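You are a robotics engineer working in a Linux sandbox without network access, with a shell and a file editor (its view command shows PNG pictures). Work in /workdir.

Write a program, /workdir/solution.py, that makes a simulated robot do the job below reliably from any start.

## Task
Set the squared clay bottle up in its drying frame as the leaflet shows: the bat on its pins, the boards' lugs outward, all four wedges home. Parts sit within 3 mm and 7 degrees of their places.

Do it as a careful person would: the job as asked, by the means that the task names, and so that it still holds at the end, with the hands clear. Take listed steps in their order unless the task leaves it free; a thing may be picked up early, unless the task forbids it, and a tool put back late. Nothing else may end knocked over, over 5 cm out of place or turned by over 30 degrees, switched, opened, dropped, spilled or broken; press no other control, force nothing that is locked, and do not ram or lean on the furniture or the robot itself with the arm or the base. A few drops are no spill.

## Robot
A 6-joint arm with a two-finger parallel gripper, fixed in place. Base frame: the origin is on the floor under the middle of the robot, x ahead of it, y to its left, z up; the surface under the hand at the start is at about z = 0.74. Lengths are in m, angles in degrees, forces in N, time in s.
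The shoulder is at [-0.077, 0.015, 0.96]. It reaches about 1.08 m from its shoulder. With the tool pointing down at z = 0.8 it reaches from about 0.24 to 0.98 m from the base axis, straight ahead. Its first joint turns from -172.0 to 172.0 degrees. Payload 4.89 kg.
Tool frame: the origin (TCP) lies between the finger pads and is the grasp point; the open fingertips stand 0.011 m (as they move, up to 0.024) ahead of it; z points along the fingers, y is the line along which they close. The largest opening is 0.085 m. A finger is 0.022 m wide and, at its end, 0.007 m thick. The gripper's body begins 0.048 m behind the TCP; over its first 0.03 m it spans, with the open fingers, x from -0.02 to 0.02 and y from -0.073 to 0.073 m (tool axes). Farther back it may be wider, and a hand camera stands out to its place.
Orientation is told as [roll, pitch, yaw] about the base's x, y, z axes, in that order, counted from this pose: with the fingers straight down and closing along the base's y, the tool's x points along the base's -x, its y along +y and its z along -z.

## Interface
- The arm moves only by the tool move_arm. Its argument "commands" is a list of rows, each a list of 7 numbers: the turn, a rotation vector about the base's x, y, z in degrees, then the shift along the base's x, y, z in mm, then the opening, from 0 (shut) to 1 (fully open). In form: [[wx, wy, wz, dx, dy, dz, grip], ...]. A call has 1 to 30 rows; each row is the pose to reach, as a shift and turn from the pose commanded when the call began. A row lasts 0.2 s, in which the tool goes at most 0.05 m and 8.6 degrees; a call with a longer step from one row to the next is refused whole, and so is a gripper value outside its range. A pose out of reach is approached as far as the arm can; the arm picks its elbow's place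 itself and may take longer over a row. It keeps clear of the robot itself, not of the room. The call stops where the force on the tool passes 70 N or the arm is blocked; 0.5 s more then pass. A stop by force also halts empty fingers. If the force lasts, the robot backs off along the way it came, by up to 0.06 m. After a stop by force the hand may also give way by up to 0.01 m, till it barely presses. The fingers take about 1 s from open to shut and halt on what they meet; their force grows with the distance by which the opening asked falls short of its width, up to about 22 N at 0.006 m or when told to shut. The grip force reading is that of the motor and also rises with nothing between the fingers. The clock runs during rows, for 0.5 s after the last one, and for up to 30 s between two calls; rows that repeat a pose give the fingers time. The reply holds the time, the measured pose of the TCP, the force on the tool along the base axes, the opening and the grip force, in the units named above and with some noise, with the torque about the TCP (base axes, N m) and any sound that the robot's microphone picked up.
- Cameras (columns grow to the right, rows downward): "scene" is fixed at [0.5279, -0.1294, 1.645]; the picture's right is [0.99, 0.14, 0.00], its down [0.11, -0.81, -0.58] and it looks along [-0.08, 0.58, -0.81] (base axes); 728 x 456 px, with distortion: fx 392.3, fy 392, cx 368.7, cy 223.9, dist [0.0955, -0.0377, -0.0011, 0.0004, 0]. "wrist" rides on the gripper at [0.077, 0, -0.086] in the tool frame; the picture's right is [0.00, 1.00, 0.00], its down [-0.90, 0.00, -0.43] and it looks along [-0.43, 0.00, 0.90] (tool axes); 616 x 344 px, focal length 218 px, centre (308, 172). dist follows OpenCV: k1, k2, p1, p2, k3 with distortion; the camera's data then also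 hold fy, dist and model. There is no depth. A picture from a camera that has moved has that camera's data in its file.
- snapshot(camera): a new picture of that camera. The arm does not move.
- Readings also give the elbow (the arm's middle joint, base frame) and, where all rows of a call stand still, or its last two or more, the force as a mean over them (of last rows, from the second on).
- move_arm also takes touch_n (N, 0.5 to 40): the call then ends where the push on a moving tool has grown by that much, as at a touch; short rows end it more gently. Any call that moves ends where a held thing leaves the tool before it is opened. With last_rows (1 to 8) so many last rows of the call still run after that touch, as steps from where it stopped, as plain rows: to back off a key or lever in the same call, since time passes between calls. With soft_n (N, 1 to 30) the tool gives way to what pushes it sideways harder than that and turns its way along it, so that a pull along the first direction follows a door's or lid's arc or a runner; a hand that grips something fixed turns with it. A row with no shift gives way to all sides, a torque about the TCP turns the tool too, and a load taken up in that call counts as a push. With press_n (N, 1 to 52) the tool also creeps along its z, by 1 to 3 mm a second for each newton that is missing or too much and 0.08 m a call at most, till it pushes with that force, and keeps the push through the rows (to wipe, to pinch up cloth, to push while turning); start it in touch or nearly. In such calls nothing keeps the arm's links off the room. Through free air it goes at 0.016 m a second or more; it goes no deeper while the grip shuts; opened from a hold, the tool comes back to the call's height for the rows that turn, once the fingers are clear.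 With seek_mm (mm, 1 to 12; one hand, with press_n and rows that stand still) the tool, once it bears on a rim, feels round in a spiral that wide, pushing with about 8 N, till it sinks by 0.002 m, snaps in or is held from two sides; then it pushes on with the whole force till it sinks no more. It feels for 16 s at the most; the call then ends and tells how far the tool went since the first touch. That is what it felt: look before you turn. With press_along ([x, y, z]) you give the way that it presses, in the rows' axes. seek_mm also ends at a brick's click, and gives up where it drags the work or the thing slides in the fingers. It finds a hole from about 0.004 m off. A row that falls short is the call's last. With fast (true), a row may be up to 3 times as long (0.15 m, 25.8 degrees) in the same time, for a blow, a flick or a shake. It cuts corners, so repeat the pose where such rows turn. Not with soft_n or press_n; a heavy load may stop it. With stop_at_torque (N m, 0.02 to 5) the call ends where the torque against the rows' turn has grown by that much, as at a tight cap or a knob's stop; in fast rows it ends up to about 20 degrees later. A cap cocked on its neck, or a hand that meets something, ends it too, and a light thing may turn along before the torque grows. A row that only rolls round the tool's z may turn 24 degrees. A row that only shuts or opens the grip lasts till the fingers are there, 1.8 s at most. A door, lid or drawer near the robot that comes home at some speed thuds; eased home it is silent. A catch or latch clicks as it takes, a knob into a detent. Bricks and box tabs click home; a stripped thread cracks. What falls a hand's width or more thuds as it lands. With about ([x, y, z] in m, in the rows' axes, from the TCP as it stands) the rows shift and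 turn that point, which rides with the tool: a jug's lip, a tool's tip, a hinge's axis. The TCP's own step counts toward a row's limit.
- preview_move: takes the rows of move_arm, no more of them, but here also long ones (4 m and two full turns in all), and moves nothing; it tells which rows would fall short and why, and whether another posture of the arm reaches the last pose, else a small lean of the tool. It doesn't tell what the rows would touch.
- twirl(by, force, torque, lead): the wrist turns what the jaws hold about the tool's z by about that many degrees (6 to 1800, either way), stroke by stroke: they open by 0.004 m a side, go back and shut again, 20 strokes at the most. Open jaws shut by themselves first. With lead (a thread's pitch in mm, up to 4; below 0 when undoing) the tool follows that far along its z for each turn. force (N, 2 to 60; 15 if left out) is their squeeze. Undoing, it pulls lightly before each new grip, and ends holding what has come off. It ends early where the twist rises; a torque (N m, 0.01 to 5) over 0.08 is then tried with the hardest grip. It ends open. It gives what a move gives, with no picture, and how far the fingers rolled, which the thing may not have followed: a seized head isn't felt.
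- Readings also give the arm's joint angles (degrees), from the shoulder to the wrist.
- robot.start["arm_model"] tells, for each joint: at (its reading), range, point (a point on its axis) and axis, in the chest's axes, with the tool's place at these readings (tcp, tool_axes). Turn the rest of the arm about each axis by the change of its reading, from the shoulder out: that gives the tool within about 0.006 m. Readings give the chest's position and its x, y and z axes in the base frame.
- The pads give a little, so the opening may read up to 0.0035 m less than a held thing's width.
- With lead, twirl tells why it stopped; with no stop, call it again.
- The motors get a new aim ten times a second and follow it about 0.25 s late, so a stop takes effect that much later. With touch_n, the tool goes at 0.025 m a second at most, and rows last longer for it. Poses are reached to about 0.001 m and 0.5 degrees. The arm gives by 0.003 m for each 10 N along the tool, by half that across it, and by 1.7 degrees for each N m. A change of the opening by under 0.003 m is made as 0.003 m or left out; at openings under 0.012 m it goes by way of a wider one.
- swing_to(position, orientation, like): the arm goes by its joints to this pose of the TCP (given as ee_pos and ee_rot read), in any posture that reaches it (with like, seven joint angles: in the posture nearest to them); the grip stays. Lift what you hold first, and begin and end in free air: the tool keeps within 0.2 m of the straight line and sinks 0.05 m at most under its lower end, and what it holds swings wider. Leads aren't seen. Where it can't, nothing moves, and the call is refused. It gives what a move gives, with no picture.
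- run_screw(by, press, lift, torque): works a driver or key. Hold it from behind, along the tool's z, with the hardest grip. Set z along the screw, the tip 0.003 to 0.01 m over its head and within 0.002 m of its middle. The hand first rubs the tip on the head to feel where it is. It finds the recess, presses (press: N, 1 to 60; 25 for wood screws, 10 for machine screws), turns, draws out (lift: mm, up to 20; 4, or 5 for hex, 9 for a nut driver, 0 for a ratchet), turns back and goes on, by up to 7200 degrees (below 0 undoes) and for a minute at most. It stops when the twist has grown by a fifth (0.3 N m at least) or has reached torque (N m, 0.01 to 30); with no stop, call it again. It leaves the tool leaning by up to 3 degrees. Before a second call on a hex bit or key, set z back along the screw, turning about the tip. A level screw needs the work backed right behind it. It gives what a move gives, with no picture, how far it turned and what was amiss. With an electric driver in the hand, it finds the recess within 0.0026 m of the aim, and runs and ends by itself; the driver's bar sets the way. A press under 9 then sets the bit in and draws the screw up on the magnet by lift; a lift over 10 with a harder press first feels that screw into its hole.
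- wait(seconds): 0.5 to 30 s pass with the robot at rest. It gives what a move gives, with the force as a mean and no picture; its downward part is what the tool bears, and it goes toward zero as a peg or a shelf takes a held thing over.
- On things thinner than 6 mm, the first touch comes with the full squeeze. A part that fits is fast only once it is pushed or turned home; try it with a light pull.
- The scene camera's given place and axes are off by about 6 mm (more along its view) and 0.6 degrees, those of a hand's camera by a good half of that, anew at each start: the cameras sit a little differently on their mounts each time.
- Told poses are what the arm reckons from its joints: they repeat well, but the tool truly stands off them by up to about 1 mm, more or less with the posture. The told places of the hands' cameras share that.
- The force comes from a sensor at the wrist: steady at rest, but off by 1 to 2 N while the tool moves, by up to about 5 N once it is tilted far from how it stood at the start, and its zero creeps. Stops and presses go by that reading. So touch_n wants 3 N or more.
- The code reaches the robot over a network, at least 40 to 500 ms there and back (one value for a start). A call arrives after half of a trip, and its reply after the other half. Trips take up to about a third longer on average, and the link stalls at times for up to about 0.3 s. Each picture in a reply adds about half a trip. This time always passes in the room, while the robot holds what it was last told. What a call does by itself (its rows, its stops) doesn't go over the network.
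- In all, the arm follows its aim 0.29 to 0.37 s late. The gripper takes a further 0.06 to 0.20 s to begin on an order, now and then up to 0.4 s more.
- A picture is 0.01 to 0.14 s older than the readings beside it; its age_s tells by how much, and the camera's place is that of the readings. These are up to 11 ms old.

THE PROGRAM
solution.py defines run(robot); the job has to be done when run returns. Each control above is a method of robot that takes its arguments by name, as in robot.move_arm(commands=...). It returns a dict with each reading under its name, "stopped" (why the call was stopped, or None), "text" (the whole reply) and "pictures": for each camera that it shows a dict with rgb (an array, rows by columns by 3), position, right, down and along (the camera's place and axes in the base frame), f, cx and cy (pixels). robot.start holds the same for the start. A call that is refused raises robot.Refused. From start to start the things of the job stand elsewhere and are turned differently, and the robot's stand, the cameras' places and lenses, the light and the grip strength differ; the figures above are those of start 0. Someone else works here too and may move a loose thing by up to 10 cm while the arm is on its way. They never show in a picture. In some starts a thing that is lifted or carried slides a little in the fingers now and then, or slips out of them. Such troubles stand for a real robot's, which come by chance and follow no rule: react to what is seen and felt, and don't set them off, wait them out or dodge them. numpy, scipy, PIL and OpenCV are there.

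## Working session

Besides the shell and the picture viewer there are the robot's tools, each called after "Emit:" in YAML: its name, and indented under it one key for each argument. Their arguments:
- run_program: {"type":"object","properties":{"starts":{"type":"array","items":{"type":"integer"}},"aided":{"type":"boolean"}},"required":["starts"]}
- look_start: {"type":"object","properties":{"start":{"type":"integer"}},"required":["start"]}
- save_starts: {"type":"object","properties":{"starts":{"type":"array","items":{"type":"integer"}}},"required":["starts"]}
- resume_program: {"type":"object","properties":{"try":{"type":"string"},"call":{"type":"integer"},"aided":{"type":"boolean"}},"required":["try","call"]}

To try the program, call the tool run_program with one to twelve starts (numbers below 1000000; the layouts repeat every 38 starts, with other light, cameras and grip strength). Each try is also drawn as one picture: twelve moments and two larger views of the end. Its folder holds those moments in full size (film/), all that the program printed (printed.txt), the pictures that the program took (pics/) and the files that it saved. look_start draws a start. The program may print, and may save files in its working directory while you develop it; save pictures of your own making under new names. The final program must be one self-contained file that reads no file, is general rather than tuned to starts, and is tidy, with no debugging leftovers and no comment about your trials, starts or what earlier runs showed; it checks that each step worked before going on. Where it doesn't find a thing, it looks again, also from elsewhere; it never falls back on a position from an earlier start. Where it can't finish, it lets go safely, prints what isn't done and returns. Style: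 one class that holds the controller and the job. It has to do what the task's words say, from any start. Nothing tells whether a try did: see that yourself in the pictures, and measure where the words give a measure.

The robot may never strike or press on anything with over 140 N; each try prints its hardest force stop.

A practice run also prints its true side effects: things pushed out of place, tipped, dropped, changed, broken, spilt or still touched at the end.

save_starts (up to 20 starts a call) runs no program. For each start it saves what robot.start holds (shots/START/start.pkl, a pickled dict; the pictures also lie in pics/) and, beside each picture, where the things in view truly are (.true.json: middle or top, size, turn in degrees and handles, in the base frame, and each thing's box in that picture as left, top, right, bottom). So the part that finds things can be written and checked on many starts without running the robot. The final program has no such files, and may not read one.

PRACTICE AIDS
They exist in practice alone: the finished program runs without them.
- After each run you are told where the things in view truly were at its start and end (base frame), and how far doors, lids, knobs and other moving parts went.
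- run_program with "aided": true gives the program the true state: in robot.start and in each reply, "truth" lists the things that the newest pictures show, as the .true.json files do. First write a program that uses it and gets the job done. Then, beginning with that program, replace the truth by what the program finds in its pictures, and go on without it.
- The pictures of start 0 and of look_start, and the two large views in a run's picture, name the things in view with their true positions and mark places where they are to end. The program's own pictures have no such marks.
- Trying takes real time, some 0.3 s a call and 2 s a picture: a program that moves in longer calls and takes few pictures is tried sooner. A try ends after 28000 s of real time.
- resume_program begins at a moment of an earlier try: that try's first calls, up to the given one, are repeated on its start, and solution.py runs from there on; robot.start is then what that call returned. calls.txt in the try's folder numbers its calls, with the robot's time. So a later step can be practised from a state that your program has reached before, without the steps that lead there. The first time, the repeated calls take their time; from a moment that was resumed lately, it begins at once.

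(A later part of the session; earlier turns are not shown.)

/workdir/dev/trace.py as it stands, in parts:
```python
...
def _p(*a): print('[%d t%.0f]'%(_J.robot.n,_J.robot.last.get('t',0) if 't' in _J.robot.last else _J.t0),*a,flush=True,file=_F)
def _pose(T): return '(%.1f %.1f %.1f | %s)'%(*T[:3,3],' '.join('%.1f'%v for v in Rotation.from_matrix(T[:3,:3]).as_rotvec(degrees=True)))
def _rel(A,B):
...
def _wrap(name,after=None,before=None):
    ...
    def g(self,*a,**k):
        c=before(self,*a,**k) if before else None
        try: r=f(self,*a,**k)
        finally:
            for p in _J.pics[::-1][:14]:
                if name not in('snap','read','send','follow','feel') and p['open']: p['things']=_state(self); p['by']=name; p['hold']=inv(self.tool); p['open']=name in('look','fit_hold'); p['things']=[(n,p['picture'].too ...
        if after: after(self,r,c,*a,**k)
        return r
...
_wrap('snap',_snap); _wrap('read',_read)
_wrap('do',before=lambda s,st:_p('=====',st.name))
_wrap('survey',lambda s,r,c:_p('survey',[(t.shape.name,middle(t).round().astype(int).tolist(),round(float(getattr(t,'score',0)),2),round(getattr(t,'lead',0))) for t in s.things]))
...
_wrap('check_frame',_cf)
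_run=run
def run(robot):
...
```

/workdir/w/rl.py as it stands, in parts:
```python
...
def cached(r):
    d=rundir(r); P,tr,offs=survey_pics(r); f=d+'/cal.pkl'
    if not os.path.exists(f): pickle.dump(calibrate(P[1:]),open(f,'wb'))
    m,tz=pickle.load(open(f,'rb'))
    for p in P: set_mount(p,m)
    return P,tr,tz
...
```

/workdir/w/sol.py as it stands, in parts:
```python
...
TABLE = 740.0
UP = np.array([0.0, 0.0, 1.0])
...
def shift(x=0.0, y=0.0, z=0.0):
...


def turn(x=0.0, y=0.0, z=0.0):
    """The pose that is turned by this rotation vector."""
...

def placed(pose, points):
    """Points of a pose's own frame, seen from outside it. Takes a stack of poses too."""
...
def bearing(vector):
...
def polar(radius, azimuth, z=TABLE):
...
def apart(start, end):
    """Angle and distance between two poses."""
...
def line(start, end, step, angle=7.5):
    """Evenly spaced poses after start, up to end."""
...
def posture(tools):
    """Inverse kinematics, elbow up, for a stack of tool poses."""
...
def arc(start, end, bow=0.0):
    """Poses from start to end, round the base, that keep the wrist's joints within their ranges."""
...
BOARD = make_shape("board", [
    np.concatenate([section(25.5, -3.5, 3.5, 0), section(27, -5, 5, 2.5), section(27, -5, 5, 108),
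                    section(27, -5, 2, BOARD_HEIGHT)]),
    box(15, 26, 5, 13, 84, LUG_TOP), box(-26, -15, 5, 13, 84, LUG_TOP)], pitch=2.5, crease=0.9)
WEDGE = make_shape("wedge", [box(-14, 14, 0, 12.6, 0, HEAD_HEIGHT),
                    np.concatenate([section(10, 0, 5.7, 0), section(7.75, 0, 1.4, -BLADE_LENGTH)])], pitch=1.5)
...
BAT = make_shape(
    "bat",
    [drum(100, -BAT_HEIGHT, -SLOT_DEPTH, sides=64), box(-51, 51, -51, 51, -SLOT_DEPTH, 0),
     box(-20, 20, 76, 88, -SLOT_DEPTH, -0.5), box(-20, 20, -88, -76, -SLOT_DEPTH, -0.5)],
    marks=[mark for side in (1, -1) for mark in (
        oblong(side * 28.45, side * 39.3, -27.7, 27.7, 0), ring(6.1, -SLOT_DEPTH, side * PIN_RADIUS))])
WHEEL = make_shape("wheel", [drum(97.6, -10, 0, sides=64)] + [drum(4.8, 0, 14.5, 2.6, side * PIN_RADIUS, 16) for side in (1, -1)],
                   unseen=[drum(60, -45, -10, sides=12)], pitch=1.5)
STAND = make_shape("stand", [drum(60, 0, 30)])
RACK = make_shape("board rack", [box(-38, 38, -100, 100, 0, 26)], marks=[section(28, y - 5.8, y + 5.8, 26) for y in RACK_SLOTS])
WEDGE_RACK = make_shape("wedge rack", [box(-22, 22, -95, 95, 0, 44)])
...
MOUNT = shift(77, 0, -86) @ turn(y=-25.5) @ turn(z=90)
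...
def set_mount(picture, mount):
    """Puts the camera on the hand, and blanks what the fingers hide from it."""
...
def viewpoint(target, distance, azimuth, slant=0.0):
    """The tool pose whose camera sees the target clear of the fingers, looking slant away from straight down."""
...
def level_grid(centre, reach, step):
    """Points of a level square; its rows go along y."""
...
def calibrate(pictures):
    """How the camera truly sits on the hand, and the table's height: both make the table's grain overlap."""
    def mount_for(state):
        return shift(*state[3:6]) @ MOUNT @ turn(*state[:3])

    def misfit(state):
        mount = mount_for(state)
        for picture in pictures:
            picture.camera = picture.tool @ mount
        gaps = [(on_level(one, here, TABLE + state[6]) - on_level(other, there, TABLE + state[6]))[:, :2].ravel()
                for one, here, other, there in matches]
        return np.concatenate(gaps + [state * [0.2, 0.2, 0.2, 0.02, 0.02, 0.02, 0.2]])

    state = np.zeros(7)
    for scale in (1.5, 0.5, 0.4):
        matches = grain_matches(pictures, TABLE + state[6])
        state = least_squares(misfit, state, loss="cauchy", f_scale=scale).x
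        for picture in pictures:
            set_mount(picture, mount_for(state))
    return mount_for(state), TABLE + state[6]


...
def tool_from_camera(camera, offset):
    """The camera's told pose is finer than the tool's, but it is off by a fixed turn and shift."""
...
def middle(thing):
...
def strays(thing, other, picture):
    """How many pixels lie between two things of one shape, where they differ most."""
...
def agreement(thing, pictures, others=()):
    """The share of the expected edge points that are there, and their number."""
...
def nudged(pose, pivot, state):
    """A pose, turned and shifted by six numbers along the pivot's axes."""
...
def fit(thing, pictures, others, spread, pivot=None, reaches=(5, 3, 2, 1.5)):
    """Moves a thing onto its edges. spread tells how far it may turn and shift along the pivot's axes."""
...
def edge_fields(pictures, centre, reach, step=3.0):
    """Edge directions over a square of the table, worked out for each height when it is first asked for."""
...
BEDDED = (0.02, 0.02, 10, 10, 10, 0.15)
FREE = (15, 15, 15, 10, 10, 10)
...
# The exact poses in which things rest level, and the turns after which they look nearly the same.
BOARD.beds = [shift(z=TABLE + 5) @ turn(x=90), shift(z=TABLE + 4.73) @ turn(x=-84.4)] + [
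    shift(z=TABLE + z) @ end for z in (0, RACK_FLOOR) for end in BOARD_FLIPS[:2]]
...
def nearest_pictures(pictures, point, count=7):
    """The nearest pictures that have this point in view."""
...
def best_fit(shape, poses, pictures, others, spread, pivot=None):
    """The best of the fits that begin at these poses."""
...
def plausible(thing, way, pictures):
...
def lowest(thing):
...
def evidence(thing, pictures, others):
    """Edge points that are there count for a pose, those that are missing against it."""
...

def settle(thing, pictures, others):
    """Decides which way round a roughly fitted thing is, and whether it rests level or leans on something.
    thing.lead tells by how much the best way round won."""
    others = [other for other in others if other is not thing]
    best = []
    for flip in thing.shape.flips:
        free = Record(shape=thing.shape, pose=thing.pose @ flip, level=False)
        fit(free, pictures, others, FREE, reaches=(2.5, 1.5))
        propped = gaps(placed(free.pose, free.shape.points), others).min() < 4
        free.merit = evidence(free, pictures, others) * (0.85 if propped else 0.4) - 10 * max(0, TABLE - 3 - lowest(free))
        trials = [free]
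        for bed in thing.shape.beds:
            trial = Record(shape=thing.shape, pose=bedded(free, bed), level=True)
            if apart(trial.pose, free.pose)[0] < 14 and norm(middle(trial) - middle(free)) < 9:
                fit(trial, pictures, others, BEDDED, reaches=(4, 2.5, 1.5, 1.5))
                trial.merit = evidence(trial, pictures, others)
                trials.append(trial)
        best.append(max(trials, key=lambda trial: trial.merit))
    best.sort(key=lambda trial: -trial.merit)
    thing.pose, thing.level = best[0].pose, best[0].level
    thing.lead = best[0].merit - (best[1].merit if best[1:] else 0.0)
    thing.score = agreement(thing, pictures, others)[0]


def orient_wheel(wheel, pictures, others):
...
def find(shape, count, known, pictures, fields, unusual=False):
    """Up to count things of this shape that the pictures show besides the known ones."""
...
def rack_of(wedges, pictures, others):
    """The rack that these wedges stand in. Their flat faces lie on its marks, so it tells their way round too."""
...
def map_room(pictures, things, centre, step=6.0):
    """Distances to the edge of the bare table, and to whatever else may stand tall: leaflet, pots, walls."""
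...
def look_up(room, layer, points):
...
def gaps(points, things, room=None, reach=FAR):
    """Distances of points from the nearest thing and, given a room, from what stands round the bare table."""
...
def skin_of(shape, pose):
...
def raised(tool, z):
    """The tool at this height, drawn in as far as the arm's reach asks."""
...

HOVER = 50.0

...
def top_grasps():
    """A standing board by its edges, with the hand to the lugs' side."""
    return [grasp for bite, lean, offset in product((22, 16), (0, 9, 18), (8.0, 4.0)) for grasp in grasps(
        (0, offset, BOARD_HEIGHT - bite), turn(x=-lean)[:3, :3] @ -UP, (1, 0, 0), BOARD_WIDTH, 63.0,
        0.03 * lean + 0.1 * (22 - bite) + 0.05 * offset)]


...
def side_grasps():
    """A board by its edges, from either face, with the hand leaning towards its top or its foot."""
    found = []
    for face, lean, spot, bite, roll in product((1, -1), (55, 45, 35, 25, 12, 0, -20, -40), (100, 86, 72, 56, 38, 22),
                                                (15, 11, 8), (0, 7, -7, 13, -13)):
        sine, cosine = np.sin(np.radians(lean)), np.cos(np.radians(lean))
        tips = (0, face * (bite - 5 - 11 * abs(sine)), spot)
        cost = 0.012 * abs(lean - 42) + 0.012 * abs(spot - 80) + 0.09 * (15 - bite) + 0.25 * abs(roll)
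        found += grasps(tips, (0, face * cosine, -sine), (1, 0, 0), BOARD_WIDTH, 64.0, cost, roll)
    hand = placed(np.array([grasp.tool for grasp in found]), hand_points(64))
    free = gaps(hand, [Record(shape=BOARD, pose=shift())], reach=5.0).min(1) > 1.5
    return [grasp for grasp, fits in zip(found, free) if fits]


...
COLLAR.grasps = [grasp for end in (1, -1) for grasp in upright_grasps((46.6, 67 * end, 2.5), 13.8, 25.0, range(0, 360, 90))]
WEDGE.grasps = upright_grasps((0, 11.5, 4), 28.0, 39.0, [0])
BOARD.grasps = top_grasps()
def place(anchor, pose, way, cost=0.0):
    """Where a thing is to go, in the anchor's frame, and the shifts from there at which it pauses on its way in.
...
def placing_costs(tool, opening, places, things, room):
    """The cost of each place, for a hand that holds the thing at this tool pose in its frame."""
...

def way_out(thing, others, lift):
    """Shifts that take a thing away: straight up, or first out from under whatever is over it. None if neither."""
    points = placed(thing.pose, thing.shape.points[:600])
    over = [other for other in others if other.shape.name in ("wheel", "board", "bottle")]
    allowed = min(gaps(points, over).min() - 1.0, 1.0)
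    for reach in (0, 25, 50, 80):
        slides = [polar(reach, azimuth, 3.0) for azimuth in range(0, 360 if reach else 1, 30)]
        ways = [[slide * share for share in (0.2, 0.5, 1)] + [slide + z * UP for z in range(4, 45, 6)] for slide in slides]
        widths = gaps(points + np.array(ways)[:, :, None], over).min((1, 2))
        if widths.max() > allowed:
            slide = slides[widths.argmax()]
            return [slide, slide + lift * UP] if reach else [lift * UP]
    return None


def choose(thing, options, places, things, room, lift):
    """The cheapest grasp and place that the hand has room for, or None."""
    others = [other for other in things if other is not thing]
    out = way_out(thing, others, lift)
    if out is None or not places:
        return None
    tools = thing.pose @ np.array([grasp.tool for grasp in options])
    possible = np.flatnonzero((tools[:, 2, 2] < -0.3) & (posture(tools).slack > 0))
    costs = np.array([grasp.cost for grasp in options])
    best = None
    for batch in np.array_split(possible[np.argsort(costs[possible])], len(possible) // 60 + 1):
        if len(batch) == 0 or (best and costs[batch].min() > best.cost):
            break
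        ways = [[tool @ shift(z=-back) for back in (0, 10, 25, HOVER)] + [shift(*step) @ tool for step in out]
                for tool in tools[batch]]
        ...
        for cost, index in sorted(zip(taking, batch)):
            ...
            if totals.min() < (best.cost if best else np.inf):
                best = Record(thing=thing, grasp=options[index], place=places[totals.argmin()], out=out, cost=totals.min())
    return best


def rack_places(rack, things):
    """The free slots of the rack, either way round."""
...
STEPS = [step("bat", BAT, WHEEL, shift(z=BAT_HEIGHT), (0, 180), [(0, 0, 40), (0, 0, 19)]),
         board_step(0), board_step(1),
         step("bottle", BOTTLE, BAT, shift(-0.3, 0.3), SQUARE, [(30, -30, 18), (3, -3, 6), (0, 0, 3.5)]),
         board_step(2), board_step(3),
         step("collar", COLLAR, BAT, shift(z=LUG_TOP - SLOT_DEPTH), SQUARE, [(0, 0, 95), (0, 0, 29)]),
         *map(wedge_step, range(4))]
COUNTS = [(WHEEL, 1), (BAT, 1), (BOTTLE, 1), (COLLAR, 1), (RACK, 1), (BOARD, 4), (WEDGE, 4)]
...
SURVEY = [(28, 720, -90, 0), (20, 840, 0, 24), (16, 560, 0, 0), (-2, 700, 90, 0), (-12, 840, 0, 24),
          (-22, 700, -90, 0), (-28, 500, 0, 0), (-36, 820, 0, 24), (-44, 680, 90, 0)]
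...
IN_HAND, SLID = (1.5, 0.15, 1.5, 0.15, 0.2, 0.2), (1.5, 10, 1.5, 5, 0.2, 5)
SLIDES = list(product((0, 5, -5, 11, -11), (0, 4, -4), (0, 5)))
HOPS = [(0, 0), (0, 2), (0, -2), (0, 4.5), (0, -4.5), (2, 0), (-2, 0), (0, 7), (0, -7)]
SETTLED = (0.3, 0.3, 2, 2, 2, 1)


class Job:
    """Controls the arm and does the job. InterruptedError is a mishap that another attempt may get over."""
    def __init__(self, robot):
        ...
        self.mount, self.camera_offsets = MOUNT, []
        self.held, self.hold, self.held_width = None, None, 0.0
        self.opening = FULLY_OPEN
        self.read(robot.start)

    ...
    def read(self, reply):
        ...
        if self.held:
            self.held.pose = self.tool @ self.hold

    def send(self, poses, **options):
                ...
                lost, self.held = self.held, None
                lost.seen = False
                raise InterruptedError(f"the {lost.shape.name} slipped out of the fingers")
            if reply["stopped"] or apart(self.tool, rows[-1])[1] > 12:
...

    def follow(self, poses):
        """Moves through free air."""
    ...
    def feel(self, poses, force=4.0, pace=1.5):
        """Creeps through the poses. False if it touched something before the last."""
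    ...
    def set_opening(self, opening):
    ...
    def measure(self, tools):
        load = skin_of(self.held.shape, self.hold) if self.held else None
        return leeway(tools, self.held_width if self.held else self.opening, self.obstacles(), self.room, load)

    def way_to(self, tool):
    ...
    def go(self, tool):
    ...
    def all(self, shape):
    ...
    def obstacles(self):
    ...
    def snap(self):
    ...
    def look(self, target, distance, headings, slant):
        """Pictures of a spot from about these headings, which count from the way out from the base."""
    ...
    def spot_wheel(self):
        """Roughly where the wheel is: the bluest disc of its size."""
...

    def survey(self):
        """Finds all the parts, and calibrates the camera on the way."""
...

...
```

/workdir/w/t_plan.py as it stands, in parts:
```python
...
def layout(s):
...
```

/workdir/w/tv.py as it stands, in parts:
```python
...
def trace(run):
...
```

View /workdir/w/m1.png

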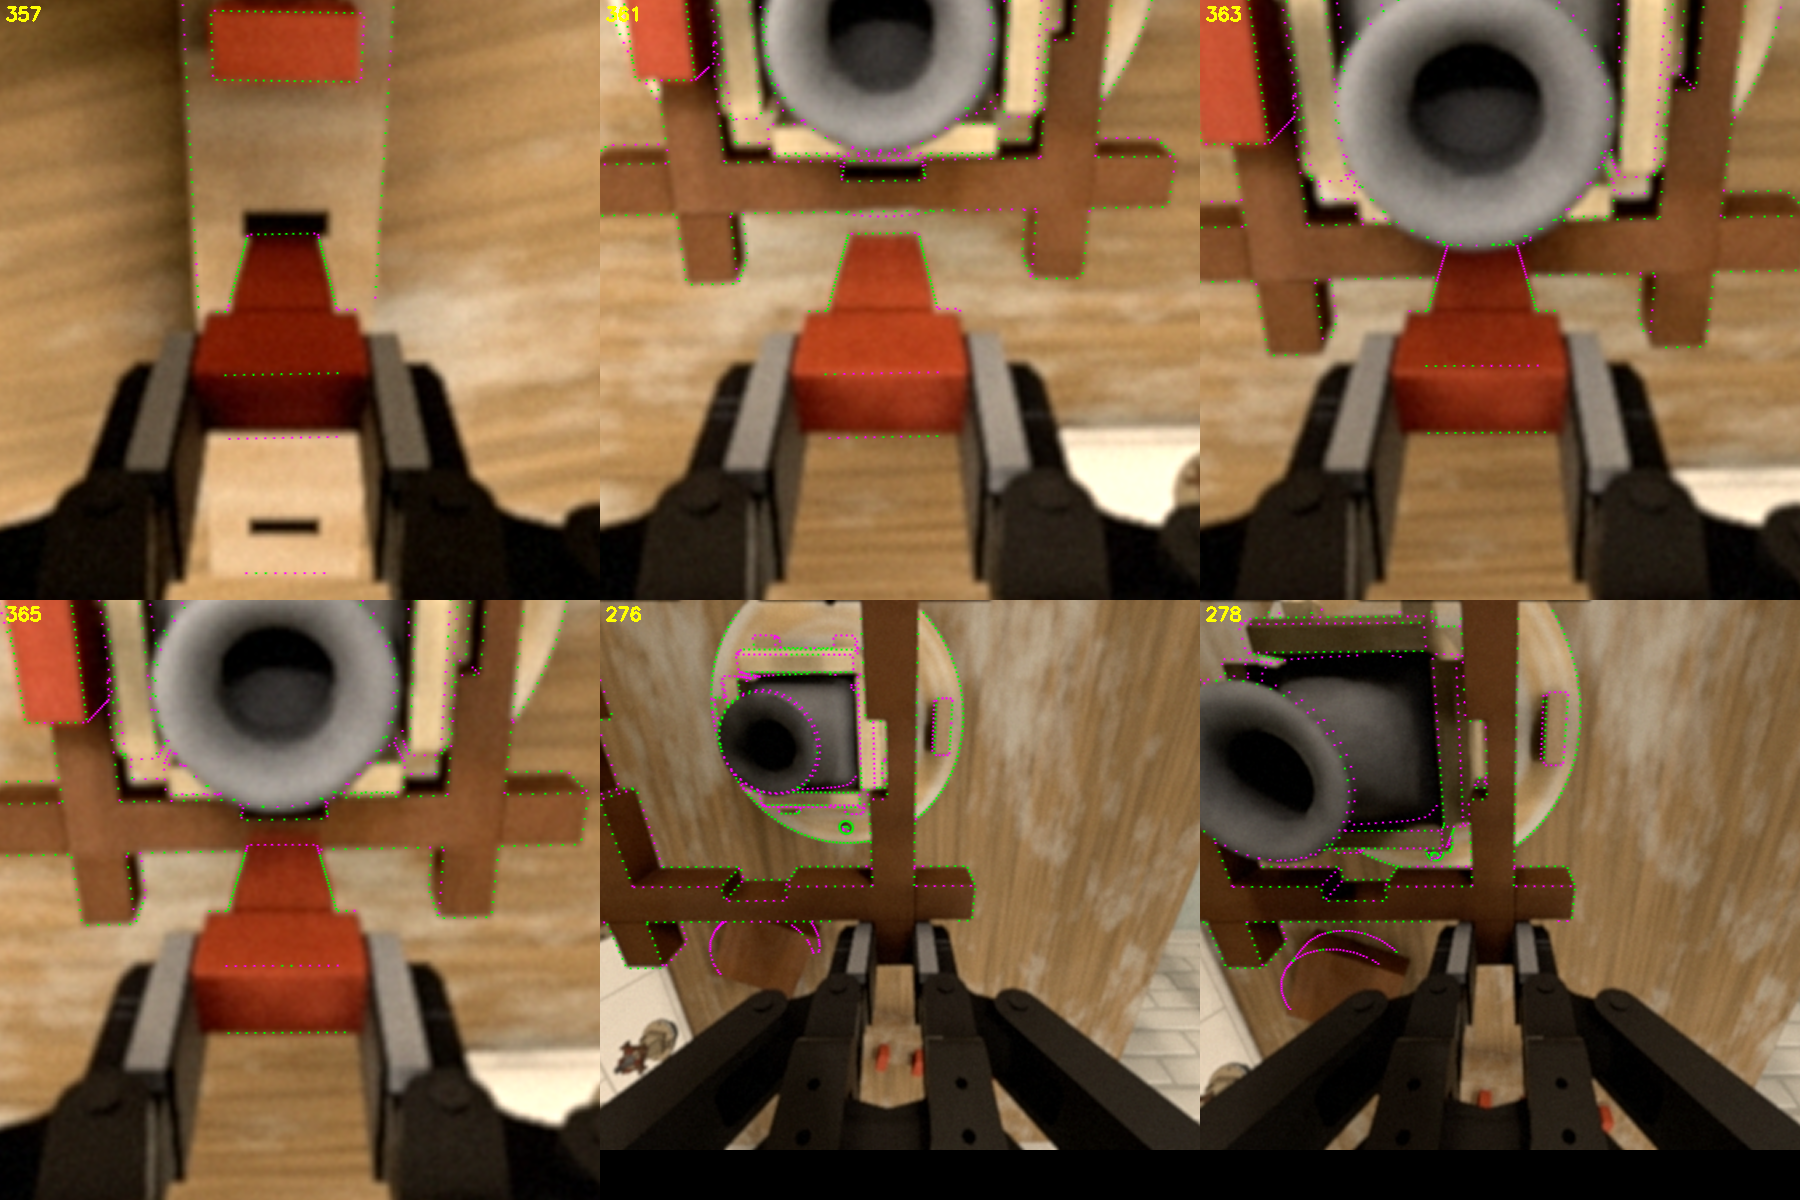

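```bash
cd /workdir && python - <<'E'
p='src/e_plan.py'; s=open(p).read()
s=s.replace("BOARD_WIDTH, 63.0,","BOARD_WIDTH, 64.0,").replace("(0, 11.5, 4), 28.0","(0, 13.0, 4), 28.0")
s=s.replace("def choose(thing, options, places, things, room, lift):","def choose(thing, options, places, things, room):").replace("out = way_out(thing, others, lift)","out = way_out(thing, others)").replace("def way_out(thing, others, lift):","def way_out(thing, others):").replace("lift * UP","LIFT * UP").replace("HOVER = 50.0","HOVER, LIFT = 50.0, 45.0")
s+='''

def table_places(shape, beds, things, room, near):
    """Free spots of the table that are easy to reach. A lying board is turned with its top towards the robot."""
    spots = np.array([polar(radius, bearing(near) + aside, TABLE + 8) for radius in range(450, 800, 45)
                      for aside in range(-60, 61, 4)])
    spare = np.minimum(gaps(spots, things, reach=220.0), look_up(room, room.inside, spots) - 30) - shape.radius
    costs = norm(spots - near, axis=1) / 200 + 60 / np.clip(spare + 10, 1, 70)
    floor = Record(shape=None, pose=shift())
    places = []
    for _ in range(3):
        spot, cost = spots[costs.argmin()], costs.min()
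        if spare[costs.argmin()] > 5:
            for (rank, bed), heading in product(enumerate(beds), (0, 50, -50, 100, -100)):
                pose = turn(z=bearing(spot) + 180 + heading - bearing(bed[:, 2])) @ bed
                pose = shift(*(spot - placed(pose, shape.middle[None])[0])[:2]) @ pose
                places.append(place(floor, pose, [(0, 0, 25), (0, 0, 4.5)], cost + rank + abs(heading) / 100))
        costs[norm(spots - spot, axis=1) < 90] = np.inf
    return places
'''
open(p,'w').write(s)

p='src/d_find.py'; s=open(p).read()
s=s.replace("BOARD.beds = [shift(z=TABLE + 5) @ turn(x=90), shift(z=TABLE + 4.73) @ turn(x=-84.4)]","BOARD.beds = [shift(z=TABLE + 4.73) @ turn(x=-84.4), shift(z=TABLE + 5) @ turn(x=90)]")
s=s.replace('''def settle(thing, pictures, others):
    """Decides which way round a roughly fitted thing is, and whether it rests level or leans on something.
    thing.lead tells by how much the best way round won."""''','''def settle(thing, pictures, others, trust=0.0):
    """Decides which way round a roughly fitted thing is, and whether it rests level or leans on something.
    The present way round begins with a lead of trust."""''')
s=s.replace('''    best.sort(key=lambda trial: -trial.merit)
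    thing.pose, thing.level = best[0].pose, best[0].level
    thing.lead = best[0].merit - (best[1].merit if best[1:] else 0.0)
''','''    best[0].merit += trust
    best.sort(key=lambda trial: -trial.merit)
    thing.pose, thing.level = best[0].pose, best[0].level
    thing.lead = best[0].merit - best[1].merit if best[1:] else 0.0
''')
open(p,'w').write(s)

p='src/f_job.py'; s=open(p).read()
a=s.index("    def survey(self):")
s=s[:a]+'''    def sweep(self, wheel, variation):
        """Pictures of the whole work area. Each variation stands a little elsewhere."""
        azimuth = bearing(wheel) + (0, 7, -7)[variation % 3]
        views = [(polar(radius + (0, 60, -60)[variation % 3], azimuth + aside), 430, azimuth + aside + heading, slant)
                 for aside, radius, heading, slant in SURVEY]
        views += [(wheel, 300, azimuth + heading, slant) for heading, slant in ((-90, 20), (0, 35), (90, 20))]
        pictures = []
        for target, height, heading, slant in views:
            view = viewpoint(target, height / np.cos(np.radians(slant)), heading, slant)
            path = self.way_to(view) if self.room else arc(self.tool, view)
            if path and posture(path).slack.min() > 0:
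                self.follow(path)
                pictures.append(self.snap())
        return pictures

    def missing(self):
        return [(shape, count - len(self.all(shape))) for shape, count in COUNTS if len(self.all(shape)) < count]

    def add_missing(self, pictures, centre, reach, unusual):
        fields = edge_fields(pictures, centre, reach)
        for shape, count in self.missing():
            found = find(shape, count, self.things, pictures, fields, unusual)
            self.things += found
            for thing in found:
                near = nearest_pictures(pictures, middle(thing))
                if shape is WHEEL:
                    orient_wheel(thing, near, self.things)
                else:
                    settle(thing, near, self.things)
        self.add_supports(pictures)

    def add_supports(self, pictures):
        """The bat's stand and the wedges' rack, which are known by what they bear."""
        for bat in self.all(BAT):
            if abs(bat.pose[2, 3] - BAT.beds[0][2, 3]) < 3:
                self.things = [thing for thing in self.things if thing.shape is not STAND]
                self.things.append(Record(shape=STAND, pose=shift(*bat.pose[:2, 3], TABLE)))
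        racked = [wedge for wedge in self.all(WEDGE) if wedge.level and wedge.pose[2, 2] > 0.9 and not self.on_wheel(wedge)]
        if racked and not self.all(WEDGE_RACK):
            self.things.append(rack_of(racked, pictures, self.things))

    def survey(self):
        """Calibrates the camera, finds the parts and maps the table."""
        spot = self.spot_wheel()
        pictures = []
        for variation in range(3):
            pictures += self.sweep(spot, variation)
            if variation == 0:
                for picture in pictures:
                    picture.tool = tool_from_camera(picture.told, np.mean(self.camera_offsets, 0))
                    set_mount(picture, MOUNT)
                self.mount = calibrate(pictures)
            self.add_missing(pictures, polar(700, bearing(spot) - 8), 640, variation > 0)
            if not self.missing():
                self.room = map_room(pictures, self.things, middle(self.all(WHEEL)[0]))
                return
        raise RuntimeError(f"I can't find every {self.missing()[0][0].name}")

    def lose(self, thing, spot):
        self.things = [other for other in self.things if other is not thing]
        self.last_seen = np.array([spot[0], spot[1], TABLE + 30])

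    def search(self):
        """Looks for lost things: round where one was last seen, then further off, then everywhere."""
        for distance, headings, reach in ((370, (-75, 0, 75), 190), (520, (-110, -35, 35, 110), 380)):
            pictures = self.look(self.last_seen, distance, headings, 22)
            if pictures:
                self.add_missing(pictures, self.last_seen, reach, True)
            if not self.missing():
                return
        wheel = middle(self.all(WHEEL)[0])
        for variation in range(2):
            self.add_missing(self.sweep(wheel, variation), polar(700, bearing(wheel) - 8), 640, True)
            if not self.missing():
                return
        raise RuntimeError(f"I can't find every {self.missing()[0][0].name}")

    def refit(self, thing, pictures):
        """Fits a resting thing anew; False if the pictures don't show it there."""
        way = min(thing.shape.rests, key=lambda way: abs(way.pose[2, 2] - thing.pose[2, 2]))
        others = [other for other in self.things if other is not thing]
        variants = [turn(), *way.variants] if thing.shape is BOARD and not thing.level else [turn()]
        trial = best_fit(thing.shape, [thing.pose @ variant for variant in variants], pictures, others,
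                         way.spread if thing.level else FREE)
        kept = apart(trial.pose, thing.pose)[0] < 20
        settle(trial, pictures, others, min(thing.lead, 25.0) * kept)
        if trial.score < 0.6 * min(thing.score, 0.55) or not plausible(trial, way, pictures):
            return False
        vars(thing).update(vars(trial))
        return True

    def notice_moves(self, pictures):
        """Drops from the map what these pictures should show clearly, but don't."""
        for thing in self.things:
            close = [picture for picture in pictures if norm(picture.camera[:3, 3] - middle(thing)) < 450]
            if thing.shape.name in LOOSE and not self.on_wheel(thing):
                share, count = agreement(thing, close, self.things)
                if share < 0.13 and count > 120:
                    self.lose(thing, middle(thing))
        if self.missing():
            raise InterruptedError(f"a {self.missing()[0][0].name} is not where it was")

    def inspect(self, thing):
        pictures = self.look(middle(thing), 200 + thing.shape.radius, (-55, 55), 28)
        if not self.refit(thing, pictures):
            self.lose(thing, middle(thing))
        self.notice_moves(pictures)
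        self.add_supports(pictures)
        return pictures

    # ------------------------------------------------------------ taking and placing

    def back_off(self):
        self.follow(line(self.tool, self.tool @ shift(z=-HOVER), 10))

    def take(self, plan, pictures):
        thing, grasp = plan.thing, plan.grasp
        self.set_opening(grasp.opening)
        self.go(thing.pose @ grasp.tool @ shift(z=-HOVER))
        picture = self.snap()
        share, count = agreement(thing, [picture], self.things)
        if share < 0.3 * thing.score and count > 20:
            raise InterruptedError(f"the {thing.shape.name} has been moved")
        fit(thing, pictures + [picture], self.things, BEDDED if thing.level else FREE, reaches=(2, 1.5))
        target = thing.pose @ grasp.tool
        if not self.feel([target @ shift(z=-25), target], pace=2.5):
            if apart(self.tool, target)[1] > 3:
                self.back_off()
                raise InterruptedError("the fingers met something on their way in")
            self.follow([self.tool @ shift(z=-1.5)])
        self.set_opening(grasp.width - 9)
        if abs(self.width - grasp.width) > 3.5:
            self.set_opening(grasp.opening)
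            self.back_off()
            raise InterruptedError(f"the fingers didn't get the {thing.shape.name}")
        hold = inv(self.tool) @ thing.pose
        hold[1, 3] = inv(grasp.tool)[1, 3]
        self.held, self.grip = thing, Record(hold=hold, first=hold, width=self.width, opening=grasp.opening,
                                             origin=thing.pose, pictures=[])
        ends = [self.tool] + [shift(*way) @ self.tool for way in plan.out]
        self.follow([pose for start, end in zip(ends, ends[1:]) for pose in line(start, end, 8)])
        self.check_hold()

    def fit_hold(self, pictures, slid):
        """The held thing, fitted to pictures that were all taken while it sat the same way in the fingers."""
        tool, camera = pictures[-1].tool, pictures[-1].camera
        pictures = [Record(**{**vars(picture), "camera": camera}) for picture in pictures]
        pivot = tool @ shift(z=12)
        starts = [nudged(tool @ self.grip.first, pivot, (0, swing, 0, aside, 0, sag))
                  for swing, aside, sag in (SLIDES if slid else [(0, 0, 0)])]
        trial = best_fit(self.held.shape, starts, pictures, self.obstacles(), SLID if slid else IN_HAND, pivot)
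        trial.hold = inv(tool) @ trial.pose
        return trial

    def slide_in(self, pictures):
        """The held thing where it has slid to, if the pictures clearly show that it has."""
        same, slid = self.fit_hold(pictures, False), self.fit_hold(pictures, True)
        return slid if slid.score > same.score + 0.1 and strays(same, slid, pictures[-1]) > 3.5 else None

    def check_hold(self, anchor=None):
        """Sees how the thing sits in the fingers, and where its anchor is."""
        pictures = [self.snap()]
        if self.slide_in(pictures):
            self.follow([shift(z=16) @ self.tool])
            pictures.append(self.snap())
            slid = self.slide_in(pictures[1:]) and self.slide_in(pictures)
            if slid:
                self.grip.first, self.grip.pictures = slid.hold, []
        self.grip.pictures += pictures
        trial = self.fit_hold(self.grip.pictures[-4:], False)
        self.grip.hold, self.held.pose = trial.hold, trial.pose
        if anchor and anchor.shape and anchor.shape is not WHEEL:
            fit(anchor, pictures, self.things, STILL, reaches=(3, 2, 1.5))

    def short_of(self, spot):
        return (self.held.pose - spot.anchor.pose @ spot.pose)[2, 3]

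    def put(self, spot):
        """Brings the held thing in by sight, feels it home and lets go."""
        def tool_for(pose, x=0.0, y=0.0, z=0.0):
            spin = turn(z=bearing(pose[:, 0]))
            return spot.anchor.pose @ shift(*spin[:3, :3] @ (x, y, z)) @ pose @ inv(self.grip.hold)

        self.go(tool_for(spot.way[0]))
        for pose in spot.way[1:]:
            self.check_hold(spot.anchor)
            self.feel([tool_for(pose)], pace=3.0)
        self.check_hold(spot.anchor)
        above = (spot.way[-1] - spot.pose)[2, 3]
        for x, y in HOPS:
            self.feel([shift(z=max(0.0, above - self.short_of(spot))) @ self.tool, tool_for(spot.way[-1], x, y)], 6.0)
            self.feel([tool_for(spot.pose, x, y, -4)], pace=1.2)
            if self.short_of(spot) < max(above - 11, 4.0) or not spot.anchor.shape:
                break
        else:
            self.follow([shift(z=above + 15 - self.short_of(spot)) @ self.tool])
            raise InterruptedError(f"the {self.held.shape.name} doesn't go in")
        if self.short_of(spot) > 1.8 and above > 11:
            self.feel([tool_for(spot.pose, x / 2, y / 2, -5)], 14.0, 1.2)
        thing, self.held = self.held, None
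        thing.pose, thing.level = spot.anchor.pose @ spot.pose, True
        self.set_opening(self.grip.opening)
        self.back_off()

    def put_at_best(self, places):
        costs = placing_costs(inv(self.grip.hold), self.grip.opening, places, self.obstacles(), self.room) if places else []
        if min(costs, default=np.inf) == np.inf:
            raise InterruptedError(f"the {self.held.shape.name} sits too badly in the fingers")
        self.put(places[np.argmin(costs)])

    def set_aside(self, attempt):
        """Puts the held thing down: in a rack, where it came from, or on the table."""
        thing = self.held
        places = self.table_places(thing)
        for spot in places:
            spot.cost += 6
        if attempt == 0:
            places += rack_places(self.all(RACK)[0], self.obstacles()) if thing.shape is BOARD else []
            places.append(place(FLOOR, self.grip.origin, [(0, 0, LIFT + 15), (0, 0, LIFT - 6)], 3.0))
        self.put_at_best(places)

    # ------------------------------------------------------------ the steps

    def on_wheel(self, thing):
        return any(norm((middle(thing) - middle(wheel))[:2]) < 90 and lowest(thing) > 778 for wheel in self.all(WHEEL))

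    def places_of(self, step):
        return [place(anchor, pose, step.way) for anchor in self.all(step.anchor) for pose in step.poses]

    def table_places(self, thing):
        beds = [bed for bed in thing.shape.beds if lowest(Record(shape=thing.shape, pose=bed)) < TABLE + 2]
        return table_places(thing.shape, beds[:3], [other for other in self.things if other is not thing], self.room,
                            middle(thing))

    def misses(self, thing, step):
        """By how many degrees and mm a thing is off its place."""
        centre = shift(*thing.shape.middle)
        return min((apart(thing.pose @ centre, spot.anchor.pose @ spot.pose @ centre) for spot in self.places_of(step)),
                   default=(180.0, np.inf))

    def sitter(self, step, angle=6.0, distance=3.0):
        """The thing that is in this step's place, if any."""
        return next((thing for thing in self.all(step.shape) if self.on_wheel(thing)
                     and (np.array(self.misses(thing, step)) < (angle, distance)).all()), None)

    def confirm(self, thing, step, pictures):
        """Weighs a thing's sitting in its place against its standing proud, askew or the wrong way round."""
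        seat = min((spot.anchor.pose @ spot.pose for spot in self.places_of(step)),
                   key=lambda pose: apart(pose, thing.pose)[0])
        others = [other for other in self.things if other is not thing]
        home = best_fit(thing.shape, [seat], pictures, others, SEATED)
        starts = [shift(z=z) @ seat for z in (0, 6, 13, 21)] + [seat @ flip for flip in thing.shape.flips[2:3]]
        rival = best_fit(thing.shape, starts, pictures, others, FREE)
        clearly = evidence(rival, pictures, others) > 1.3 * evidence(home, pictures, others) + 25
        best = rival if clearly else home
        thing.pose, thing.score, thing.level = best.pose, best.score, not clearly
        if best.score < 0.2 and agreement(best, pictures, others)[1] > 40:
            self.lose(thing, middle(thing))

    def check_frame(self, steps, headings):
        pictures = self.look(middle(self.all(WHEEL)[0]) + 90 * UP, 270, headings, 30)
        for step in STEPS:
            thing = self.sitter(step, 15.0, 25.0)
            if thing and (step in steps or step.shape.name in ("bat", "collar")):
                self.confirm(thing, step, pictures)
                if step.shape is BAT and thing.pose[:2, 1] @ thing.pose[:2, 3] < 0:
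                    thing.pose = thing.pose @ turn(z=180)
        self.notice_moves(pictures)

    def plan(self, things, step):
        """Takes one of the things to its place or, failing that, to where it can be taken better."""
        def best(options, places_for):
            plans = (choose(thing, options, places_for(thing), self.things, self.room) for thing in things)
            return min(filter(None, plans), key=lambda plan: plan.cost, default=None)

        options = step.shape.grasps
        plan = best(options, lambda thing: self.places_of(step))
        if plan:
            return plan
        if step.shape is BOARD:
            options = options + side_grasps()
            plan = best(options, lambda thing: rack_places(self.all(RACK)[0], self.things))
        if plan is None or plan.cost > 5:
            detour = best(options, self.table_places)
            plan = detour if detour and (plan is None or detour.cost + 2 < plan.cost) else plan
        if plan is None:
            raise InterruptedError(f"there is no room to take the {step.shape.name}")
        return plan

    def advance(self, step):
        """Does the next move towards a step."""
        done = [self.sitter(other) for other in STEPS]
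        in_the_way = self.sitter(step, 181.0, 25.0)
        free = [in_the_way] if in_the_way else [thing for thing in self.all(step.shape) if not among(thing, done)]
        thing = free[0] if len(free) == 1 else self.plan(free, step).thing
        pictures = self.inspect(thing)
        if self.sitter(step):
            return
        plan = self.plan([thing], step)
        self.take(plan, pictures)
        self.put_at_best(plan.places)
        if self.on_wheel(thing):
            self.check_frame([step], (-50, 50))

    def undone(self):
        return [step for step in STEPS if not self.sitter(step)]

    def work(self):
        self.survey()
        checked, failed_puts = False, 0
        for _ in range(MOST_MOVES):
            try:
                if self.held:
                    failed_puts += 1
                    self.set_aside(failed_puts - 1)
                elif self.missing():
                    self.search()
                elif self.undone():
                    checked, failed_puts = False, 0
                    self.advance(self.undone()[0])
                elif not checked:
                    self.check_frame(STEPS, (-125, -45, 45, 125))
                    checked = True
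                else:
                    return
            except InterruptedError as mishap:
                print(f"Trying again: {mishap}.")
        raise RuntimeError("too much has gone wrong")

    def finish(self):
        self.follow(line(self.tool, raised(self.tool, max(self.tool[2, 3], 1080.0)), 20))


def run(robot):
    job = Job(robot)
    try:
        job.work()
        print("The drying frame is set up.")
    except RuntimeError as trouble:
        print(f"Giving up: {trouble}. Not done: {', '.join(step.name for step in job.undone())}.")
    job.finish()
'''
s=s.replace("(step in steps or","(among(step, steps) or")
s=s.replace("        self.held, self.hold, self.held_width = None, None, 0.0\n","        self.held, self.grip, self.last_seen = None, None, None\n")
s=s.replace("self.tool @ self.hold","self.tool @ self.grip.hold").replace("skin_of(self.held.shape, self.hold)","skin_of(self.held.shape, self.grip.hold)").replace("self.held_width","self.grip.width")
s=s.replace("""                lost.seen = False
""","""                self.lose(lost, middle(lost))
""")
s=s.replace("SETTLED = (0.3, 0.3, 2, 2, 2, 1)\n",'''SEATED, STILL = (0.1, 0.1, 0.5, 0.5, 0.5, 0.15), (0.01, 0.01, 0.1, 0.2, 0.2, 0.02)
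LOOSE = ("bat", "board", "bottle", "collar", "wedge", "board rack")
MOST_MOVES = 45


def among(thing, things):
    return any(thing is other for other in things)
''')
s=s.replace("(0, 4.5), (0, -4.5), (2, 0), (-2, 0), (0, 7), (0, -7)]","(2, 0), (-2, 0), (0, 4.5), (0, -4.5), (4, 0), (-4, 0), (0, 7), (0, -7)]")
open(p,'w').write(s)
p='src/e_plan.py'; s=open(p).read()
s=s.replace("    floor = Record(shape=None, pose=shift())\n","").replace("place(floor,","place(FLOOR,").replace("HOVER, LIFT = 50.0, 45.0\n","HOVER, LIFT = 50.0, 45.0\nFLOOR = Record(shape=None, pose=shift())\n")
s=s.replace("place=places[totals.argmin()], out","places=places, out")
open(p,'w').write(s)
p='src/b_camera.py'; s=open(p).read()
s=s.replace("    return mount_for(state), TABLE + state[6]\n","    return mount_for(state)\n").replace('"""How the camera truly sits on the hand, and the table\'s height: both make the table\'s grain overlap."""','"""How the camera truly sits on the hand: the way in which the table\'s grain overlaps between pictures."""')
open(p,'w').write(s)
p='w/rl.py'; s=open(p).read(); s=s.replace("pickle.dump(calibrate(P[1:]),","pickle.dump((calibrate(P[1:]),740.),"); open(p,'w').write(s)

p='dev/trace.py'; s=open(p).read()
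a=s.index("_wrap('do'"); b=s.index("_run=run")
s=s[:a]+'''def _th(t): return '%s%s %.2f L%.0f t%.0f%s'%(t.shape.name,middle(t).round().astype(int).tolist(),getattr(t,'score',0),getattr(t,'lead',0),np.degrees(np.arccos(np.clip(t.pose[2,2],-1,1))),'' if getattr(t,'level',1) else '~')
_wrap('advance',before=lambda s,st:_p('=====',st.name))
_wrap('add_missing',lambda s,r,c,*a:_p('found',', '.join(_th(t) for t in s.things if not among(t,c)),'| missing',[(a.name,n) for a,n in s.missing()]),lambda s,*a:list(s.things))
_wrap('refit',lambda s,r,c,t,*a,**k:_p('refit',r,_th(t),'moved',_rel(c,t.pose)),lambda s,t,*a,**k:t.pose.copy())
_wrap('inspect'); _wrap('set_opening'); _wrap('notice_moves')
_wrap('lose',before=lambda s,t,*a:_p('!! lose',_th(t)))
_wrap('search',before=lambda s:_p('!! search',s.last_seen.round()))
_wrap('set_aside',before=lambda s,*a:_p('!! set aside',*a))
_wrap('take',before=lambda s,plan,*a:_p('take',plan.thing.shape.name,'cost %.1f'%plan.cost,'to',getattr(plan.places[0].anchor.shape,'name','!! table'),'grasp',_pose(plan.grasp.tool),'out',len(plan.out)))
def _ch(s,r,c,anchor=None,*a,**k):
    p=_J.pics[-1]['picture']
    _p('  hold %.2f'%_J.same.score,'change',_rel(c[0],s.grip.hold),'w%.1f'%s.width,'Fz %.1f'%s.force[2],*(['anchor %.2f'%agreement(anchor,[p],s.things)[0],'%.1fd/%.1f'%apart(c[1],anchor.pose)] if anchor and anchor.shape else []),'!! SLID' if c[2] is not s.grip.first else '')
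_wrap('fit_hold',lambda s,r,c,P,slid:_p('     slid? %.2f'%r.score,len(P),_rel(s.grip.hold,r.hold),'vs same %.2f px %.1f'%(_J.same.score,strays(r,_J.same,P[-1]))) if slid and r.score>_J.same.score+.07 and strays(r,_J.same,P[-1])>3 else (None if slid else setattr(_J,'same',r)))
_wrap('check_hold',_ch,lambda s,anchor=None,*a,**k:(s.grip.hold.copy(),anchor.pose.copy() if anchor else None,s.grip.first))
def _feel(s,r,c,poses,*a,**k):
    d=apart(poses[-1],s.tool)[1]
    if not r: _p('  feel',a,'left %.1f'%d,'!!' if d>6.5 else '')
_wrap('feel',_feel)
_wrap('put',before=lambda s,spot:_p('  put',getattr(spot.anchor.shape,'name','floor'),_pose(spot.pose)))
def _cf(s,r,c,t,st,P):
    a,d=s.misses(t,st); _p('confirm',st.name,'%.1fd/%.1f s%.2f'%(a,d,t.score),'' if t.level else '!! RIVAL','!!' if a>4 or d>2.2 else '')
_wrap('confirm',_cf)
_print=print
def print(*a,**k):
    if 'file' in k: _print(*a,**k)
    else: _p('!! say',*a); _print(*a)
'''+s[b:]
s=s.replace("name in('look','fit_hold')","name in('look','fit_hold','confirm','lose')")
open(p,'w').write(s)
E
python build.py log trace; python -m pyflakes w/sol.py 2>&1 | head; cat > w/t_plan2.py <<'E'
import sys; sys.path.insert(0,'/workdir/w')
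from t_plan import *
for s in (map(int,sys.argv[1:]) if len(sys.argv)>1 else range(38)):
    K=layout(s); bat=[k for k in K if k.shape is BAT][0]; a=0 if bat.pose[1,3]<300 else 45; R=turn(z=a)
    g=level_grid([500,300,0],1000,10.); u=g[...,:2]@R[:2,0]; ins=np.minimum(u-330,1080-u); room=Record(corner=g[0,0,:2],step=10.,clear=1150-u,inside=ins)
    for k in K:
        if k.shape is BOARD and lowest(k)<740: k.pose=shift(z=740-lowest(k))@k.pose
    racks=[k for k in K if k.shape is RACK]
    if racks: rack=racks[0]
    else: rack=Record(shape=RACK,pose=shift(*bat.pose[:2,3],740)@R@shift(20,-570)@turn(z=-90))
    wheel=Record(shape=WHEEL,pose=shift(*rack.pose[:2,3],784.3)@R@shift(-40,355)@turn(z=90))
    B=[k for k in K if k.shape is BOARD]; clash=any(gaps(skin_of(BOARD,b.pose),[rack,wheel]).min()<-2 for b in B)
    if clash: print(s,'clash'); continue
    K+=[wheel]+([] if racks else [rack]); bat.pose=wheel.pose@shift(z=27)@turn(z=180)
    J=Job.__new__(Job); J.things=K; J.room=room; J.held=None; o=[]; t=time.time()
    for st in STEPS[1:]:
        for it in range(4):
            done=[J.sitter(x) for x in STEPS]; free=[k for k in J.all(st.shape) if not among(k,done)]
            if not free: break
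            try: p=J.plan(free,st)
            except InterruptedError: o.append('NONE %s %s'%(st.name,[middle(b).round() for b in free])); break
            spot=p.places[np.argmin(placing_costs(p.grasp.tool,p.grasp.opening,p.places,[k for k in K if k is not p.thing],room))]
            g=p.grasp.tool; tip=placed(g,np.array([[0,0,19.9]]))[0]; to=getattr(spot.anchor.shape,'name','TABLE')
            o.append('%.0f'%p.cost if to in('bat','collar') else '%s%.1f(l%d s%d r%d%s)'%('R' if to!='TABLE' else to,p.cost,round(np.degrees(np.arcsin(-g[2,2]))),tip[2],round(np.degrees(np.arccos(abs(g[0,1])))),' slide' if len(p.out)>1 else ''))
            p.thing.pose=spot.anchor.pose@spot.pose
            if J.sitter(st): break
        if o[-1][:4]=='NONE': break
    print(s,round(time.time()-t),*o,flush=True)
E
(python w/t_plan2.py $(seq 0 18) > w/o1.txt 2>&1 &) ; python w/t_plan2.py $(seq 19 37) > w/o2.txt 2>&1; sleep 20; cat w/o1.txt w/o2.txt
```

```text
1585 lines
python3.13: No module named pyflakes
0 27 R1.1(l35 s86 r0) 2 R2.1(l35 s72 r0) 4 1 R0.9(l45 s86 r0) 4 R0.9(l45 s86 r0) 4 2 5 7 5 5
1 10 R0.9(l45 s86 r0) 2 R1.3(l25 s86 r0) 4 4 R1.7(l25 s72 r0) 4 R4.2(l25 s56 r7) 4 2 5 5 6 5
2 8 R1.2(l35 s86 r0) 1 R1.5(l35 s72 r0) 4 1 R1.7(l25 s86 r0) 4 R1.9(l45 s100 r0) 4 2 3 3 3 4
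3 8 2 R0.8(l45 s86 r0) 4 1 R0.9(l45 s86 r0) 4 R2.5(l25 s55 r0) 4 2 5 5 5 7
4 15 2 R1.2(l35 s72 r0) 4 1 R1.0(l45 s86 r0) 4 R4.3(l45 s100 r0 slide) 4 2 3 3 3 4
5 14 R1.1(l35 s72 r0) 4 R0.9(l45 s86 r0) 4 7 R1.8(l25 s86 r0) 4 R2.7(l35 s38 r0) 4 5 7 5 5 5
6 59 2 R1.6(l25 s55 r0) 4 1 R1.4(l35 s72 r0) 4 TABLE7.1(l0 s38 r0 slide) R0.9(l45 s86 r0) 4 2 4 3 3 3
7 12 R0.9(l45 s86 r0) 2 R1.5(l25 s72 r0) 4 1 R1.6(l25 s86 r0) 4 R1.6(l25 s86 r0) 4 2 3 3 4 3
8 3 3 4 1 R0.8(l45 s86 r0) R0.8(l45 s86 r0) 4 R0.9(l45 s86 r0) R0.8(l45 s86 r0) 4 2 4 3 3 3
9 33 R0.9(l45 s86 r0) 1 R1.1(l45 s86 r0) 4 1 R1.6(l25 s86 r0) 4 TABLE3.4(l0 s72 r0) R1.3(l25 s72 r0) 4 2 3 3 4 3
10 8 3 R1.0(l35 s86 r0) 4 1 R1.4(l35 s100 r0) 4 R0.8(l45 s86 r0) 4 2 5 5 5 6
11 clash
12 clash
13 6 3 R0.9(l35 s86 r0) 4 1 R1.2(l35 s86 r0) 4 R1.2(l25 s86 r0) 4 2 3 3 3 6
14 29 R1.3(l45 s100 r0) 2 R1.5(l45 s72 r0) 4 1 R6.0(l24 s100 r13) 4 TABLE5.3(l-20 s86 r0) R1.3(l35 s72 r0) 4 2 3 4 3 3
15 38 R0.9(l45 s86 r0) 3 R0.9(l45 s86 r0) 4 1 R4.2(l35 s86 r0 slide) 4 R6.3(l54 s100 r7) 4 2 6 3 4 NONE wedge 4 [array([178., 941., 777.])]
16 9 2 R1.5(l35 s72 r0) 4 1 R0.9(l35 s86 r0) 4 R5.5(l25 s56 r7) 4 2 4 3 3 3
17 7 R1.0(l35 s86 r0) 1 R0.9(l45 s86 r0) 4 1 R1.0(l45 s86 r0) 4 R1.8(l25 s72 r0) 4 2 3 4 3 3
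18 6 3 R0.8(l45 s86 r0) R0.8(l45 s86 r0) 4 1 R0.9(l35 s86 r0) R0.8(l45 s86 r0) 4 R1.4(l35 s86 r0) R0.8(l45 s86 r0) 4 2 3 3 3 6
19 33 1 R1.2(l35 s86 r0) R0.9(l45 s86 r0) 4 1 R2.1(l25 s86 r0) 4 TABLE13.9(l-20 s22 r0 slide) R0.9(l45 s86 r0) 4 5 4 3 3 3
20 11 R1.3(l25 s72 r0) 3 R1.4(l25 s72 r0) 4 1 R2.0(l35 s100 r0) 4 R2.1(l25 s55 r0) 4 2 5 5 5 8
21 8 R1.0(l45 s86 r0) 2 R1.1(l35 s72 r0) 4 1 R1.3(l35 s86 r0) 4 R1.5(l35 s72 r0) 4 2 3 4 3 3
22 clash
23 clash
24 62 R1.1(l45 s72 r0) 2 TABLE3.8(l0 s72 r0) R1.0(l45 s86 r0) 4 1 TABLE7.1(l12 s38 r0 slide) R1.2(l25 s72 r0) 4 NONE board 4 [array([984., 445., 747.])]
25 52 R1.6(l35 s55 r0) 1 R2.0(l45 s100 r0) 4 1 R1.2(l25 s86 r0) 4 TABLE7.8(l-40 s22 r0 slide) R1.2(l25 s72 r0) 4 2 4 3 3 3
26 11 1 R0.9(l45 s86 r0) 5 1 R1.4(l55 s100 r0) 5 TABLE5.2(l-20 s100 r0) R1.0(l45 s86 r0) 4 2 6 5 5 5
27 11 3 R0.8(l45 s86 r0) R0.8(l45 s86 r0) R0.8(l45 s86 r0) R0.8(l45 s86 r0) NONE bottle [array([657., 679., 815.])]
28 6 R1.0(l35 s86 r0) 3 R1.1(l35 s72 r0) 4 1 R1.7(l45 s100 r0) 4 R0.9(l45 s86 r0) 4 2 3 3 5 3
29 38 R1.4(l35 s72 r0) 2 R3.1(l25 s38 r0) 4 1 TABLE4.3(l0 s56 r0) R0.9(l45 s86 r0) 4 TABLE4.8(l-20 s100 r0) R0.9(l45 s86 r0) 4 2 3 3 5 3
30 58 R4.9(l45 s56 r7) 3 R5.6(l53 s100 r13) 4 1 R2.7(l25 s55 r0) 4 R7.3(l25 s38 r7) 4 2 3 5 3 3
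31 4 R0.8(l45 s86 r0) 3 R0.9(l45 s86 r0) 4 1 R1.0(l35 s86 r0) 4 R1.6(l25 s86 r0) 4 2 3 3 6 3
32 clash
33 6 R0.9(l45 s86 r0) 3 R1.2(l35 s72 r0) 4 1 R1.7(l25 s86 r0) 4 R1.9(l25 s72 r0) 4 2 3 3 3 5
34 6 R1.0(l45 s86 r0) 3 R1.6(l25 s100 r0) 4 1 R0.9(l45 s86 r0) 4 R2.0(l25 s86 r0) 4 2 3 3 3 5
35 6 R0.9(l35 s86 r0) 3 R1.4(l45 s86 r0) 4 1 R2.3(l25 s100 r0) 4 R3.2(l25 s38 r0) 4 2 6 3 3 3
36 7 R1.5(l25 s72 r0) 1 R1.5(l25 s72 r0) 4 1 R1.8(l45 s100 r0) 4 TABLE5.3(l-20 s72 r0) R1.0(l45 s86 r0) 4 2 3 3 4 3
37 6 1 R1.5(l25 s100 r0) 4 1 R3.2(l25 s55 r0) 4 R3.2(l25 s38 r0) 4 2 3 3 4 3
```

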